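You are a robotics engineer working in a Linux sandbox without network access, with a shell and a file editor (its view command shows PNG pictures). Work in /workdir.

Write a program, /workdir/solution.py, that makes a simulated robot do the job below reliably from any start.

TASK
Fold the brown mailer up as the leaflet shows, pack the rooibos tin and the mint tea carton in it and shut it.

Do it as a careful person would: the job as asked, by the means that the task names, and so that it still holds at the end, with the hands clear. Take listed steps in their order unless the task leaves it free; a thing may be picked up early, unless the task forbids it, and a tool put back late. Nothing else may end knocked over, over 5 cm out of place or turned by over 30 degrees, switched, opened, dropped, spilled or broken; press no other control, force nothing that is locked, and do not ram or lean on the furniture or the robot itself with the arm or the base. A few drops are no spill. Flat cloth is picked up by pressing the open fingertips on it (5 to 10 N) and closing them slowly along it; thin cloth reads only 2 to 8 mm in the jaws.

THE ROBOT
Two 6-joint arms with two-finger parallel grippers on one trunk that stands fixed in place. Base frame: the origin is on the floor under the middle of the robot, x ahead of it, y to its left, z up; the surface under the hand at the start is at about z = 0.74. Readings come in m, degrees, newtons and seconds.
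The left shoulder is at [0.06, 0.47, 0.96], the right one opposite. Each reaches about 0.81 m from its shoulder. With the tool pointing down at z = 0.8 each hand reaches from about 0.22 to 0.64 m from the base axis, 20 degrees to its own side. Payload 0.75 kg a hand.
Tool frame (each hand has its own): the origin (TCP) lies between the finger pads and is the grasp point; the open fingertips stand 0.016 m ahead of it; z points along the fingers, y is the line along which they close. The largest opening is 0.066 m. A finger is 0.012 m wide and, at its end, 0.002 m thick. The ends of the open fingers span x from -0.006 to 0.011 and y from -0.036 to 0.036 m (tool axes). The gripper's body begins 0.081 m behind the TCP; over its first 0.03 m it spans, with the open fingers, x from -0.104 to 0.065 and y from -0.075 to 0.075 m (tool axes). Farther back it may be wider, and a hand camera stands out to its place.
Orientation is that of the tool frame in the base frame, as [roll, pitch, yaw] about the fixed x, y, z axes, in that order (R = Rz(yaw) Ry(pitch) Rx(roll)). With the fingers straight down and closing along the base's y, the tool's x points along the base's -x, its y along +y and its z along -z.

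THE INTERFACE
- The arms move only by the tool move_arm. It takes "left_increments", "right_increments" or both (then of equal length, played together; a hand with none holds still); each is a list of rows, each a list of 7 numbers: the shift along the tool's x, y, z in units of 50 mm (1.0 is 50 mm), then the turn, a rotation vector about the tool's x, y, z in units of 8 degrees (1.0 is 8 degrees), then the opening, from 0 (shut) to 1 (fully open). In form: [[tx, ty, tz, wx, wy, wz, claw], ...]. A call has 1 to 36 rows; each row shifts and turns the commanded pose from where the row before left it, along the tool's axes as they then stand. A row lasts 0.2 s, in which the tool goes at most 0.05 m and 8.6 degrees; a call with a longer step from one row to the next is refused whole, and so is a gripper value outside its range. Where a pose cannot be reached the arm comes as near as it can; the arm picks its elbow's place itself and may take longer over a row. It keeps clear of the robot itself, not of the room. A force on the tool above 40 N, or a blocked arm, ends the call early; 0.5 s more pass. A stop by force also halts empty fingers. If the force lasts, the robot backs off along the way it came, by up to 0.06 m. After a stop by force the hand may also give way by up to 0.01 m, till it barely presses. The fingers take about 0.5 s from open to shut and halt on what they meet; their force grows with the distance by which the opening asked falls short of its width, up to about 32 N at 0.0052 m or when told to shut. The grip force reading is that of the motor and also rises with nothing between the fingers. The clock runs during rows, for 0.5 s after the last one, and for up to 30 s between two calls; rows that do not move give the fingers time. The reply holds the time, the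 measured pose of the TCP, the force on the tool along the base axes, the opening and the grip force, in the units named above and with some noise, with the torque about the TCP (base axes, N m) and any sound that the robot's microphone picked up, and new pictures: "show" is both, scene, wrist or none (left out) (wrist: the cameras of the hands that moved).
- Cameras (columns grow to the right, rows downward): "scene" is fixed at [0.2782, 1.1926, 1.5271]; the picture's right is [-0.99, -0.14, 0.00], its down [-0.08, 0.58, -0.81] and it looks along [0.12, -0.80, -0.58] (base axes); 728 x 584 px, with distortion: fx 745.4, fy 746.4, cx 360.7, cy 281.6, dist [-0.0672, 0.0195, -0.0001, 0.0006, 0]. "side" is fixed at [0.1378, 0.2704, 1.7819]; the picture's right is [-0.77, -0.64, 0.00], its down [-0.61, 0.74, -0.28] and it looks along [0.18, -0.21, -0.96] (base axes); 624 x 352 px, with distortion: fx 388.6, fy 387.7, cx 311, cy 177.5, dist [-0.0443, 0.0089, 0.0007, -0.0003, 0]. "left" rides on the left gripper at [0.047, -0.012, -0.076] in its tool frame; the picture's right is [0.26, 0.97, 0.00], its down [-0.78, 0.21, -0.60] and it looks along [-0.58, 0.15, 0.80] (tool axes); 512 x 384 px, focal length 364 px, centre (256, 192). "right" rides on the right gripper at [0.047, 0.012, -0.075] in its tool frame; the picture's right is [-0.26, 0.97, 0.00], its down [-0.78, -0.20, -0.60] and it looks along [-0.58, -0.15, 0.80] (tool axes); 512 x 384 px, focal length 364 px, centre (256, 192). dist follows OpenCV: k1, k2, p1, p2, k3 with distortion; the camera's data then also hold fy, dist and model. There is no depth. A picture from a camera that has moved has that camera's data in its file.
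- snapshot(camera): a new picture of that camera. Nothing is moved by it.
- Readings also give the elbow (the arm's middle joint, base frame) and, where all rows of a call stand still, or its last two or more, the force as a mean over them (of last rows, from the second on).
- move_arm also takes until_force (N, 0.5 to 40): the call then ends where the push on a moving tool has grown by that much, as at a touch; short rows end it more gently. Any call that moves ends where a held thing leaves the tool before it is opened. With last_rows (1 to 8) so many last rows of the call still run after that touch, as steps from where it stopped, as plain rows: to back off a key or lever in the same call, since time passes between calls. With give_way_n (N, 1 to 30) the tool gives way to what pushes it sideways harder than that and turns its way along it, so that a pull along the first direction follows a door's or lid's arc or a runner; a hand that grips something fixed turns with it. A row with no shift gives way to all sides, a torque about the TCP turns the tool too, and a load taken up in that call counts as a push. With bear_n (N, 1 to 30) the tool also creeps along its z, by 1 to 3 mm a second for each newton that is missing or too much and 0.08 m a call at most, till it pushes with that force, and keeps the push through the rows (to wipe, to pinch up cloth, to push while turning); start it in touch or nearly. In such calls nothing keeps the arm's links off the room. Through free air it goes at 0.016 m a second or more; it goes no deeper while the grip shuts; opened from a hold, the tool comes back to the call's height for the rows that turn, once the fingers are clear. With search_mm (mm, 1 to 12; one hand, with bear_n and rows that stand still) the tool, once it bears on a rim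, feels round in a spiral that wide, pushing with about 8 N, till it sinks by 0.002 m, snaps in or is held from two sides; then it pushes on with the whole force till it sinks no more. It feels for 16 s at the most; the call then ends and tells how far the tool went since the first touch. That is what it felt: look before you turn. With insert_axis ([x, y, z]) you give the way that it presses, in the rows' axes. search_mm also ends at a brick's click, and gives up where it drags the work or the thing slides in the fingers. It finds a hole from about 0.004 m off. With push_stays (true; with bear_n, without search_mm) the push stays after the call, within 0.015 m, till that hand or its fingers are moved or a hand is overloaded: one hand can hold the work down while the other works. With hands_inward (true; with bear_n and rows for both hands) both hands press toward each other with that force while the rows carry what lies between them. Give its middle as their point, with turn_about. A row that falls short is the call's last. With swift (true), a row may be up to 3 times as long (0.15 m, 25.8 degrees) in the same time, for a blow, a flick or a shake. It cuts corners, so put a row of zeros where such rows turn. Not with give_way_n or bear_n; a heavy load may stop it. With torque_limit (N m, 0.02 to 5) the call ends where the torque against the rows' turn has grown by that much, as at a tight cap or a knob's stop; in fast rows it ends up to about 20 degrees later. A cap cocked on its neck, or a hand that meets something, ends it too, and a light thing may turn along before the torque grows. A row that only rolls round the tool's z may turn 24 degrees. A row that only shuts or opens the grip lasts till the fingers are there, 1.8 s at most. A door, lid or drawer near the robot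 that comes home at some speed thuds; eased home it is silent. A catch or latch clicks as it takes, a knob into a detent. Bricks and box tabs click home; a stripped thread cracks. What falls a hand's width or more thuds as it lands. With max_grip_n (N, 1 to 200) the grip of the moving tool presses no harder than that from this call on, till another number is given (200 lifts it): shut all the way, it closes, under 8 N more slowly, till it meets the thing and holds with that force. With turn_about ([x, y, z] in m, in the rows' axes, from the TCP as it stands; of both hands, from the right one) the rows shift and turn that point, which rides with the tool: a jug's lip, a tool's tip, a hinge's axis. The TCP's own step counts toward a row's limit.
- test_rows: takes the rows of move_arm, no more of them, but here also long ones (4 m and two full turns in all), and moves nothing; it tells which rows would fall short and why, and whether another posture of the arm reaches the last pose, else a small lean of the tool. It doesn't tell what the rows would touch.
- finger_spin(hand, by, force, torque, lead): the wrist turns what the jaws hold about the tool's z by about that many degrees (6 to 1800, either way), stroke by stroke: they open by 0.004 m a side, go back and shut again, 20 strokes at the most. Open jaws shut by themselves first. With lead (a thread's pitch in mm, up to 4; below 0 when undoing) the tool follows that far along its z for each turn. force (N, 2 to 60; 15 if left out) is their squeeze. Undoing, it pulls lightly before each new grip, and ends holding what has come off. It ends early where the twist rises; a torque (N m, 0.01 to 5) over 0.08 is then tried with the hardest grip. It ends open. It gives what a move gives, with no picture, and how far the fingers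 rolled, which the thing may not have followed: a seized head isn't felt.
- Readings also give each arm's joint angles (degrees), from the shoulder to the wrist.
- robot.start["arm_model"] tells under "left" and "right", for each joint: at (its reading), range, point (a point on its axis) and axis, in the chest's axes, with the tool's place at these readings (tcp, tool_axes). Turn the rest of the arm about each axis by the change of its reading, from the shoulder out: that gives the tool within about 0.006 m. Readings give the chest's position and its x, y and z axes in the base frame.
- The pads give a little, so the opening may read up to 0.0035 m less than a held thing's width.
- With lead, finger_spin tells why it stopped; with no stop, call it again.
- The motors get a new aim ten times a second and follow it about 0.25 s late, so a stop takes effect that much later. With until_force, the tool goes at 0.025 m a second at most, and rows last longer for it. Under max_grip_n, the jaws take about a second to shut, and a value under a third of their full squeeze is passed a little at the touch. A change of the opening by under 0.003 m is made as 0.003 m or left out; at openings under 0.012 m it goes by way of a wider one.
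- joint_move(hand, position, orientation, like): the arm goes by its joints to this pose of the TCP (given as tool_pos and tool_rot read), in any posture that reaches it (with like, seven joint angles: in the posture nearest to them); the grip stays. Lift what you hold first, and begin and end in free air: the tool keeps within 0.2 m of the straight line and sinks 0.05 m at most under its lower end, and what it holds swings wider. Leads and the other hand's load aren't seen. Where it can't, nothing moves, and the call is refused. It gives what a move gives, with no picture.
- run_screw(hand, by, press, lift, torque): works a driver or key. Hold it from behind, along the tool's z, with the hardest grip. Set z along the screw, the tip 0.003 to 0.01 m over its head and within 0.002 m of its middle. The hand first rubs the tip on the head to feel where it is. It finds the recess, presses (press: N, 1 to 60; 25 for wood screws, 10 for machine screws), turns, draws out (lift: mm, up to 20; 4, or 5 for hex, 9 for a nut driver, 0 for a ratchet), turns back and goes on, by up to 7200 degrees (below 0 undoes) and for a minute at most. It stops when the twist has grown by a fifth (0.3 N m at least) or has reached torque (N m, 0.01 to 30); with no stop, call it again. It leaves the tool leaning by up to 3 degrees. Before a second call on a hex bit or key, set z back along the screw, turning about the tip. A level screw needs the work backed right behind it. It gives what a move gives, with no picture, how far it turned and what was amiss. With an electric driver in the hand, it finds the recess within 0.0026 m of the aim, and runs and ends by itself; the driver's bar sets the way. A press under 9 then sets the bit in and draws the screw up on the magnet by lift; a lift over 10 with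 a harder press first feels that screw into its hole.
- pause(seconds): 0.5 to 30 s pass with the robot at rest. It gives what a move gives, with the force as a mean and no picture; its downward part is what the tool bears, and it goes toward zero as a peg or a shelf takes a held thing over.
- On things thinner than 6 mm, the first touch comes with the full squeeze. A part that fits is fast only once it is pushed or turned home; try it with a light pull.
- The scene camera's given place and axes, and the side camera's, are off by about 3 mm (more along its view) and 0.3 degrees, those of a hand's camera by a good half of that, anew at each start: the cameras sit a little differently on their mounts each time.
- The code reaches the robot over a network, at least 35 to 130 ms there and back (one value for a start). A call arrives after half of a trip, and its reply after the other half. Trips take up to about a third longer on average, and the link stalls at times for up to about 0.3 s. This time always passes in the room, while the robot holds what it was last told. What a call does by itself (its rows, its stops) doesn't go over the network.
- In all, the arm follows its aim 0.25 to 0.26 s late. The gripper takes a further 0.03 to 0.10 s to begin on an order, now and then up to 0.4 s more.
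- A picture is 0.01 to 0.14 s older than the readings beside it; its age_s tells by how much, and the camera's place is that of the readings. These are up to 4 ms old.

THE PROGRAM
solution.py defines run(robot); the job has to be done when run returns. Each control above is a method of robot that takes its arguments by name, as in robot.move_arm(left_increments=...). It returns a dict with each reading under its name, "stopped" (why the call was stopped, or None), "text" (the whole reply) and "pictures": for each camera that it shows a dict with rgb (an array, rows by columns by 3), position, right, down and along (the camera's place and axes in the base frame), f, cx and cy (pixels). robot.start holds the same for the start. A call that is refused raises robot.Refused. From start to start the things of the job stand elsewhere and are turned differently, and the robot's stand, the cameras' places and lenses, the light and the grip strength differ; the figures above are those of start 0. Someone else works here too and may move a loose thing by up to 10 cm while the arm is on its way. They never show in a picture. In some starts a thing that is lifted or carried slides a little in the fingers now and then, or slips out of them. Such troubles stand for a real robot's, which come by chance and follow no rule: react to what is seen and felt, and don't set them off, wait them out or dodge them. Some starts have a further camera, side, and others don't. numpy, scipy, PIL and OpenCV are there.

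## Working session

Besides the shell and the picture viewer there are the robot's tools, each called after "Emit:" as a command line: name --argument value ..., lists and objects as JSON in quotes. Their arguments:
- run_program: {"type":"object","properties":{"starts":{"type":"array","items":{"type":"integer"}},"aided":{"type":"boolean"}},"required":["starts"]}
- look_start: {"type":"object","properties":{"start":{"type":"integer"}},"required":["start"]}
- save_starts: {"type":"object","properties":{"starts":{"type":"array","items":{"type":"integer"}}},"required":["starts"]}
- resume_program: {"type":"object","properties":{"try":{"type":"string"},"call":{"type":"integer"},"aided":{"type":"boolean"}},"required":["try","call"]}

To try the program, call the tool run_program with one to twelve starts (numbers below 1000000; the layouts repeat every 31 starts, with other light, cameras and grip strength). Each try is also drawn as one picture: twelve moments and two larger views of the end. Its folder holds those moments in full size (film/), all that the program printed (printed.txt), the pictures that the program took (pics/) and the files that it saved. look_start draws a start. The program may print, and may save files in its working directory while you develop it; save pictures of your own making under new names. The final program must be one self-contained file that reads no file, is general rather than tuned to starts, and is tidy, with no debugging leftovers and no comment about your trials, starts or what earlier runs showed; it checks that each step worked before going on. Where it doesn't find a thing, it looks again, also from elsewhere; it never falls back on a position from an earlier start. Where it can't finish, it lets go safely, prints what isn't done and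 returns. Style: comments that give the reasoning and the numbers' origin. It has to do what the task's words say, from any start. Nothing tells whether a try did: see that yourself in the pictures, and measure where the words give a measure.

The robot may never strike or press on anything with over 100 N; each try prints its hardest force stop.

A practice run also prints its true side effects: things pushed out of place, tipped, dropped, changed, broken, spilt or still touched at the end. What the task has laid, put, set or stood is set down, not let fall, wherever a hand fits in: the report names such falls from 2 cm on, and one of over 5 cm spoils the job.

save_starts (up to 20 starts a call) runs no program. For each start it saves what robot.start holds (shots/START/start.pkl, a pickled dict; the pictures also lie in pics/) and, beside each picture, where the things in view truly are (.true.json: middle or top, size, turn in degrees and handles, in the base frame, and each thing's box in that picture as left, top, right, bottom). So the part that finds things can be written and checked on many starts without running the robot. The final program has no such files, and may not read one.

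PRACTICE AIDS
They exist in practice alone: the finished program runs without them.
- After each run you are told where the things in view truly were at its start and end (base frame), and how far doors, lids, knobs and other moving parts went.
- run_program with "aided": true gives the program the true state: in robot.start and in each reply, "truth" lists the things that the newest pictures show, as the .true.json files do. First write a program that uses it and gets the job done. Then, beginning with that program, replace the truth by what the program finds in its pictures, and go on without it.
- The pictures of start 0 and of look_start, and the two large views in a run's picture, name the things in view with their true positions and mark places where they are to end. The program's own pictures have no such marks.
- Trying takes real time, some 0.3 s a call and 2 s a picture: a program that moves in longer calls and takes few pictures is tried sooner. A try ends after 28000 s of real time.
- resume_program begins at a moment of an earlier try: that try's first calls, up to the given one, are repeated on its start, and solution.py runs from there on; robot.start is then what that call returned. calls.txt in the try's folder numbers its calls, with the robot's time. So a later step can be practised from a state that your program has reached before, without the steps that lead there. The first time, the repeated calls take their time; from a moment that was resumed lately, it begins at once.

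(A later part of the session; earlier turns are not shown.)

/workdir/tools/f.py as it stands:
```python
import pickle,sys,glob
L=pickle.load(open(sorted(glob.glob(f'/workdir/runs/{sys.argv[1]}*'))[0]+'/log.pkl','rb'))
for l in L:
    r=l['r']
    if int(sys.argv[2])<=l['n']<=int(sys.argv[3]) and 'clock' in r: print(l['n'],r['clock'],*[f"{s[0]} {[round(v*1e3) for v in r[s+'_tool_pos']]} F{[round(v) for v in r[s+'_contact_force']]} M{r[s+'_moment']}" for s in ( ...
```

Emit:
resume_program --try "runs/088_start103" --call 128 --aided true

```text
start 103: the program ran to its end; ended at 346 s after 16 calls; force stops 0; side effects: none; picture: runs/090_start103/film.png
truly, at the start (base frame, m): brown mailer middle [0.374, -0.092, 0.741], turned -69.0 degrees; rooibos tin middle [0.345, 0.251, 0.749], turned -3.0 degrees; brown mailer inside top [0.378, -0.09, 0.743], turned -69.0 degrees; mint tea carton middle [0.341, -0.385, 0.749], turned 109.0 degrees; brown mailer left wall top middle [0.314, 0.062, 0.741], turned to 0.0 degrees (shut 90.0, open 0.0); brown mailer left inner wall middle [0.302, 0.094, 0.741], turned to 0.0 degrees (shut 90.0, open 0.0); brown mailer left outer wall middle [0.327, 0.03, 0.741], turned to -0.0 degrees (shut 90.0, open 0.0); brown mailer left back ear middle [0.411, 0.052, 0.741], turned to 0.0 degrees (shut 90.0, open 0.0); brown mailer left front ear middle [0.25, -0.011, 0.741], turned to -0.0 degrees (shut 90.0, open 0.0); brown mailer left lid wing middle [0.497, 0.075, 0.741], turned to 0.0 degrees (shut 90.0, open 0.0); brown mailer back wall middle [0.456, -0.06, 0.741], turned to -0.0 degrees (shut 90.0, open 0.0); brown mailer front wall middle [0.292, -0.123, 0.741], turned to 0.0 degrees (shut 90.0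, open 0.0); brown mailer lid middle [0.537, -0.028, 0.741], turned to -0.0 degrees (shut 90.0, open 0.0); brown mailer right front ear middle [0.337, -0.235, 0.741], turned to -0.0 degrees (shut 90.0, open 0.0); brown mailer right outer wall middle [0.421, -0.213, 0.741], turned to -0.0 degrees (shut 90.0, open 0.0); brown mailer right wall top middle [0.434, -0.245, 0.741], turned to 0.0 degrees (shut 90.0, open 0.0)
truly, at the end (base frame, m): brown mailer middle [0.453, -0.001, 0.741], turned -93.0 degrees; rooibos tin middle [0.257, 0.285, 0.749], turned 0.0 degrees; brown mailer inside top [0.457, -0.001, 0.743], turned -93.0 degrees; mint tea carton middle [0.348, -0.397, 0.749], turned 180.0 degrees; brown mailer left inner wall middle [0.463, 0.198, 0.742], turned to 0.0 degrees (shut 90.0, open 0.0); brown mailer right inner wall middle [0.443, -0.199, 0.742], turned to 0.0 degrees (shut 90.0, open 0.0); brown mailer left wall top middle [0.461, 0.164, 0.742], turned to -0.0 degrees (shut 90.0, open 0.0); brown mailer right wall top middle [0.445, -0.165, 0.742], turned to -0.1 degrees (shut 90.0, open 0.0); brown mailer right lid wing middle [0.52, -0.114, 0.859], turned to 0.2 degrees (shut 90.0, open 0.0); brown mailer left lid wing middle [0.53, 0.106, 0.859], turned to 2.2 degrees (shut 90.0, open 0.0); brown mailer left front ear middle [0.394, 0.121, 0.772], turned to -18.8 degrees (shut 90.0, open 0.0); brown mailer right back ear middle [0.512, -0.123, 0.771], turned to -11.2 degrees (shut 90.0, open 0.0); brown mailer left outer wall middle [0.459, 0.129, 0.742], turned to 0.0 degrees (shut 90.0, open 0.0); brown mailer right outer wall middle [0.447, -0.13, 0.742], turned to 0.1 degrees (shut 90.0, open 0.0); brown mailer right front ear middle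 [0.382, -0.116, 0.772], turned to -18.8 degrees (shut 90.0, open 0.0); brown mailer left back ear middle [0.524, 0.115, 0.771], turned to -11.6 degrees (shut 90.0, open 0.0)
truly, parts that move: brown mailer left wall top turns from 90 (shut) to 0 (open) degrees: 0 at the start, 0 to 0 on the way, -0 at the end; brown mailer left inner wall turns from 90 (shut) to 0 (open) degrees: 0 at the start, 0 to 0 on the way, 0 at the end; brown mailer left outer wall turns from 90 (shut) to 0 (open) degrees: -0 at the start, -0 to 0.2 on the way, 0 at the end; brown mailer left back ear turns from 90 (shut) to 0 (open) degrees: 0 at the start, -11.6 to 0 on the way, -11.6 at the end; brown mailer left front ear turns from 90 (shut) to 0 (open) degrees: -0 at the start, -37.9 to 1 on the way, -18.8 at the end; brown mailer left lid wing turns from 90 (shut) to 0 (open) degrees: 0 at the start, 0 to 2.3 on the way, 2.2 at the end; brown mailer back wall turns from 90 (shut) to 0 (open) degrees: -0 at the start, -0 to 82.1 on the way, 82.1 at the end; brown mailer front wall turns from 90 (shut) to 0 (open) degrees: 0 at the start, 0 to 149.3 on the way, 89.1 at the end
```

```bash
cd /workdir && python3 tools/f.py 090 129 136; head -8 runs/090*/out.txt | cut -c1-200; ls runs/090*/pics | head -30
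```

```text
129 295.4 l [450, 250, 860] F[-2, 1, 2] M[0.03, 0.12, -0.03] r [479, -47, 757] F[5, 5, 21] M[0.61, -0.31, 0.2] 
130 303.3 l [356, 78, 793] F[-4, 7, 4] M[0.04, -0.13, 0.19] r [479, -47, 757] F[3, 1, 21] M[0.68, -0.41, 0.17] 
131 304.1 l [362, 78, 794] F[-4, 7, 5] M[0.06, -0.08, 0.26] r [479, -47, 757] F[5, 2, 21] M[0.66, -0.36, 0.21] 
132 308.4 l [444, 90, 803] F[-15, 11, 19] M[0.19, 0.29, 0.0] r [479, -48, 757] F[2, 4, 17] M[0.26, -0.22, -0.04] 
133 312.6 l [446, 90, 801] F[-10, 10, 14] M[0.17, 0.19, -0.01] r [479, -48, 757] F[4, 2, 17] M[0.25, -0.16, -0.04] 
134 316.8 l [446, 89, 800] F[-9, 8, 13] M[0.18, 0.14, 0.0] r [479, -48, 757] F[2, 2, 17] M[0.25, -0.16, -0.03] 
135 321.1 l [446, 89, 800] F[-8, 7, 12] M[0.12, 0.16, 0.0] r [479, -48, 757] F[2, 3, 17] M[0.25, -0.13, -0.05] 
136 325.3 l [447, 89, 800] F[-7, 6, 13] M[0.1, 0.15, -0.03] r [479, -48, 757] F[2, 1, 16] M[0.26, -0.13, -0.05] 
== raise the front wall from #128 t=0
#129 front_wall r 26 40 17 w66.0 | rooi(257 285 0 0) mint(348 -397 0 180) box(452 1 -2) back=82 Rbear=-11 front=36 Lwing=2
#130 front_wall l -102 72 52 w66.0
#131 front_wall l -95 71 53 w66.0
#132 push_front<front_wall l -12 86 62 w64.4 LF(-15 11 19) r 26 41 17 w66.0 | Lfear=-19 front=144 Lbear=-12 Rfear=-19
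#133 push_front<front_wall l -11 86 60 w64.8 r 26 42 17 w66.0 | Lfear=-30 front=148 Rfear=-30
#134 push_front<front_wall l -10 86 60 w64.8 r 26 42 17 w66.0 | Lfear=-34 Rfear=-34
#135 push_front<front_wall l -10 86 60 w65.2 r 26 42 17 w66.0 | box(453 -1 -3)
160_scene.json
160_scene.png
165_left.json
165_left.png
165_right.json
165_right.png
165_scene.json
165_scene.png
166_left.json
166_left.png
166_right.json
166_right.png
166_scene.json
166_scene.png
167_left.json
167_left.png
167_right.json
167_right.png
167_scene.json
167_scene.png
168_left.json
168_left.png
168_right.json
168_right.png
168_scene.json
168_scene.png
169_left.json
169_left.png
169_right.json
169_right.png
```

```bash
cd /workdir && awk '/== raise the back wall from #26/,/== lift the front/' runs/088_start105/out.txt | tail -42 | cut -c1-210; awk '/== fold the left wing/,/== crease/' runs/088_start110/out.txt | cut -c1-210
```

```text
#61 watch<slide l 0 248 121 w65.9 r 1 250 119 w65.9
  look ok le+ri+sc mis 0.00 1s box(312 -1 -0) err(1 -2 1)
#65 lift_wing<back_wall l 188 113 54 e -1 -3 3 w65.9 r 163 41 64 e 1 3 -3 w0.0
#66 lift_wing<back_wall r 162 40 17 w0.0 RF(15 14 21)
#67 pry<lift_wing l 187 117 21 w65.7
#68 pry<lift_wing l 188 107 21 w65.9 LF(-19 23 8)
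#69 pry<lift_wing l 190 118 66 e 1 -2 3 w65.9 | Lwing=26
#70 lift_wing<back_wall l 149 159 115 w65.9 r 144 59 75 w0.0
#71 watch<back_wall l -2 251 120 w65.9 r 4 252 119 w65.9
  look ok le+ri+sc mis 0.00 1s box(314 1 -2) err(2 -1 0) Lwing=25/26
#75 back_wall r -12 2 19 w65.4
#76 lift_back<back_wall l 109 192 123 w65.9
#77 lift_back<back_wall l 111 98 75 w31.2 | box(311 0 -3) Lwing=67 back=34 lid=5
#78 lift_back<back_wall l 56 92 88 e -10 -3 -1 w0.0 | box(308 -2 -7) back=12 Lwing=38
trouble: the left hand has not got hold of the lid (opening 0.0 mm)
#79 withdraw l 67 94 91 w0.0 r -9 -3 26 e 4 -3 6 w65.9 | box(309 -1 -7) TILT6
#80 withdraw l -7 250 120 w0.0 | box(309 -1 -7) TILT8 lid=-1
#81 withdraw r 8 251 119 w65.9 | box(310 -2 -7) TILT13
#82 watch l -9 249 118 w65.9 r 7 251 119 w65.9
  look ok le+ri+sc mis 0.06 2s box(311 -3 -7) err(1 -1 -0) back=-1 Lbear=0/0 Lwing=38 Rbear=-1/0
== raise the back wall from #85 t=180
#86 slide<back_wall l -1 131 89 w30.0 r 2 134 86 e 2 3 -4 w30.0
  look ok le+ri+sc mis 0.07 1s box(310 -2 -7) err(-0 -0 0) back=-1/13
#90 slide<back_wall l -2 131 21 w30.0 r 1 135 20 e 1 3 0 w30.0 | box(309 -1 -7)
#91 drag<slide l -19 132 52 w30.0 r 22 128 49 w30.0 | box(311 4 1) back=14
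#92 watch<slide l -1 249 121 w65.9 r 0 250 119 w65.9
  look FAILED le+ri+sc mis 0.11 1s box(310 0 0) err(-1 -4 -1)
  look FAILED le+ri+sc mis 0.11 2s box(310 0 0) err(-1 -4 -1)
  look ok le+ri+sc mis 0.00 3s box(312 2 1) err(1 -2 -0) front=-0 back=14 lid=-1 tuck=0 Lfear=1/0 Lbear=1/0 Lwing=38/37 Louter=1/0 Ltop=-0/0 Linner=-2/-0 Rfear=1/1 Rbear=0/0 Rwing=1/0 Router=1/-0 Rtop=-0/1 Rinn
#96 back_wall r -11 2 19 w65.4
#97 lift_back<back_wall l 119 165 89 w65.9
#98 lift_back<back_wall l 80 94 88 w14.4 | Lwing=22 back=70 lid=2
#99 lift_back<back_wall l 61 95 90 e -4 -1 1 w2.3 | Lwing=3 back=88 lid=-2
#100 back_wall l 60 95 91 w2.3
#101 back_wall r -2 251 120 w65.9
#102 back_wall l -15 97 54 w4.9 | box(309 5 -2) Lwing=-16 Lbear=-20 lid=5 back=145
#103 back_wall l -16 97 53 w5.1 | Lbear=-25
#104 back_wall l -2 98 66 w2.9 | Lwing=-8 Lbear=-12 lid=-4 back=136
#105 back_wall l 55 166 125 w40.3 | box(311 1 0) Lwing=2 lid=-1 Rbear=-12
#106 watch l 1 249 121 w65.9 r -5 251 115 e -2 1 -5 w65.9
  look ok le+ri+sc mis 0.00 2s box(312 -1 0) err(1 -2 0) back=87 Lbear=-13/-12 Lwing=2/2 Rbear=-13/-12
== lift the front wall from #109 t=269
== fold the left wing in from #378 t=862
#379 hold_tray<fold_wing r -23 2 58 w65.9
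#380 hold<hold_tray r -19 2 37 w65.9
#381 hold<hold_tray r -20 4 37 e 0 4 0 w65.9
#382 pinch<fold_wing l 43 97 115 w50.0 | Lwing=98
#383 pinch<fold_wing l 59 87 115 e 2 1 -4 w4.3 | Lwing=172
#384 fold_wing l 50 178 125 e -1 0 -5 w60.2 | Lwing=98
#385 fold_wing r 2 249 119 w65.9
#386 watch l -4 251 116 e -0 1 -4 w65.9 r 2 249 117 w65.9
  look ok le+ri+sc mis 0.00 1s box(371 -2 -1) err(-3 -0 0) Lwing=103/98
== fold the right wing in from #389 t=898
#390 hold_tray<fold_wing l -21 -0 57 w65.9
#391 hold<hold_tray l -18 0 35 w65.9 LF(10 -19 22)
#392 hold<hold_tray l -18 0 36 w65.9
#393 hold<hold_tray l -20 3 36 w65.6
#394 pinch<fold_wing r 43 97 116 w50.2 | Rwing=102 lid=2
#395 pinch<fold_wing r 57 87 117 w3.8 | Rwing=172 lid=-0
#396 fold_wing r 51 176 128 w59.7 | Rwing=99
#397 fold_wing l -3 250 117 e -0 0 -3 w65.9
#398 watch l -4 251 117 e -1 1 -3 w65.9 r 2 250 119 w65.6
  look ok le+ri+sc mis 0.00 1s box(371 -2 -1) err(-3 -1 0) Rwing=85/99
== fold the right wing in from #401 t=936
#402 hold_tray<fold_wing l -22 2 58 w65.9
#403 hold<hold_tray l -17 1 35 w65.9
#404 pinch<fold_wing r 43 97 117 w49.7 | rooi(376 39 3 -2)
#405 pinch<fold_wing r 57 87 117 w3.5 | mint(376 -34 3 -1) Rwing=172
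#406 fold_wing r 51 177 129 w59.4 | Rwing=102
#407 fold_wing l -2 250 116 e 1 0 -4 w65.9
#408 watch l -4 251 116 e -1 1 -4 w65.9 r 3 250 120 w65.6
  look ok le+ri+sc mis 0.00 1s box(372 -1 -1) err(-2 -0 0) Rwing=85/102
== fold the right wing in from #411 t=970
#412 hold_tray<fold_wing l -20 1 56 e 3 1 -3 w65.9
#413 hold<hold_tray l -17 2 35 e 3 2 -1 w65.9 LF(11 -18 21)
#414 hold<hold_tray l -18 2 36 w65.9
#415 hold<hold_tray l -19 3 36 w65.6
#416 pinch<fold_wing r 42 95 116 w50.5
#417 pinch<fold_wing r 56 86 116 e -1 0 -3 w3.8 | Rwing=172
#418 fold_wing r 52 177 128 w60.2 | Rwing=103
#419 fold_wing l -1 251 116 e 2 1 -4 w65.9
#420 watch l -4 251 117 e -1 1 -3 w65.9 r 4 251 120 w65.9
  look ok le+ri+sc mis 0.00 1s box(372 -1 -1) err(-1 -0 0) Rwing=92/103
== crease the lid from #423 t=1008
```

```bash
cd /workdir && wc -l src/*.py
```

```text
   137 src/1_geometry.py
   115 src/2_arm.py
   134 src/3_card.py
   429 src/4_sight.py
   302 src/5_motion.py
   478 src/6_fold.py
   360 src/7_pack.py
    99 src/8_job.py
  2054 total
```

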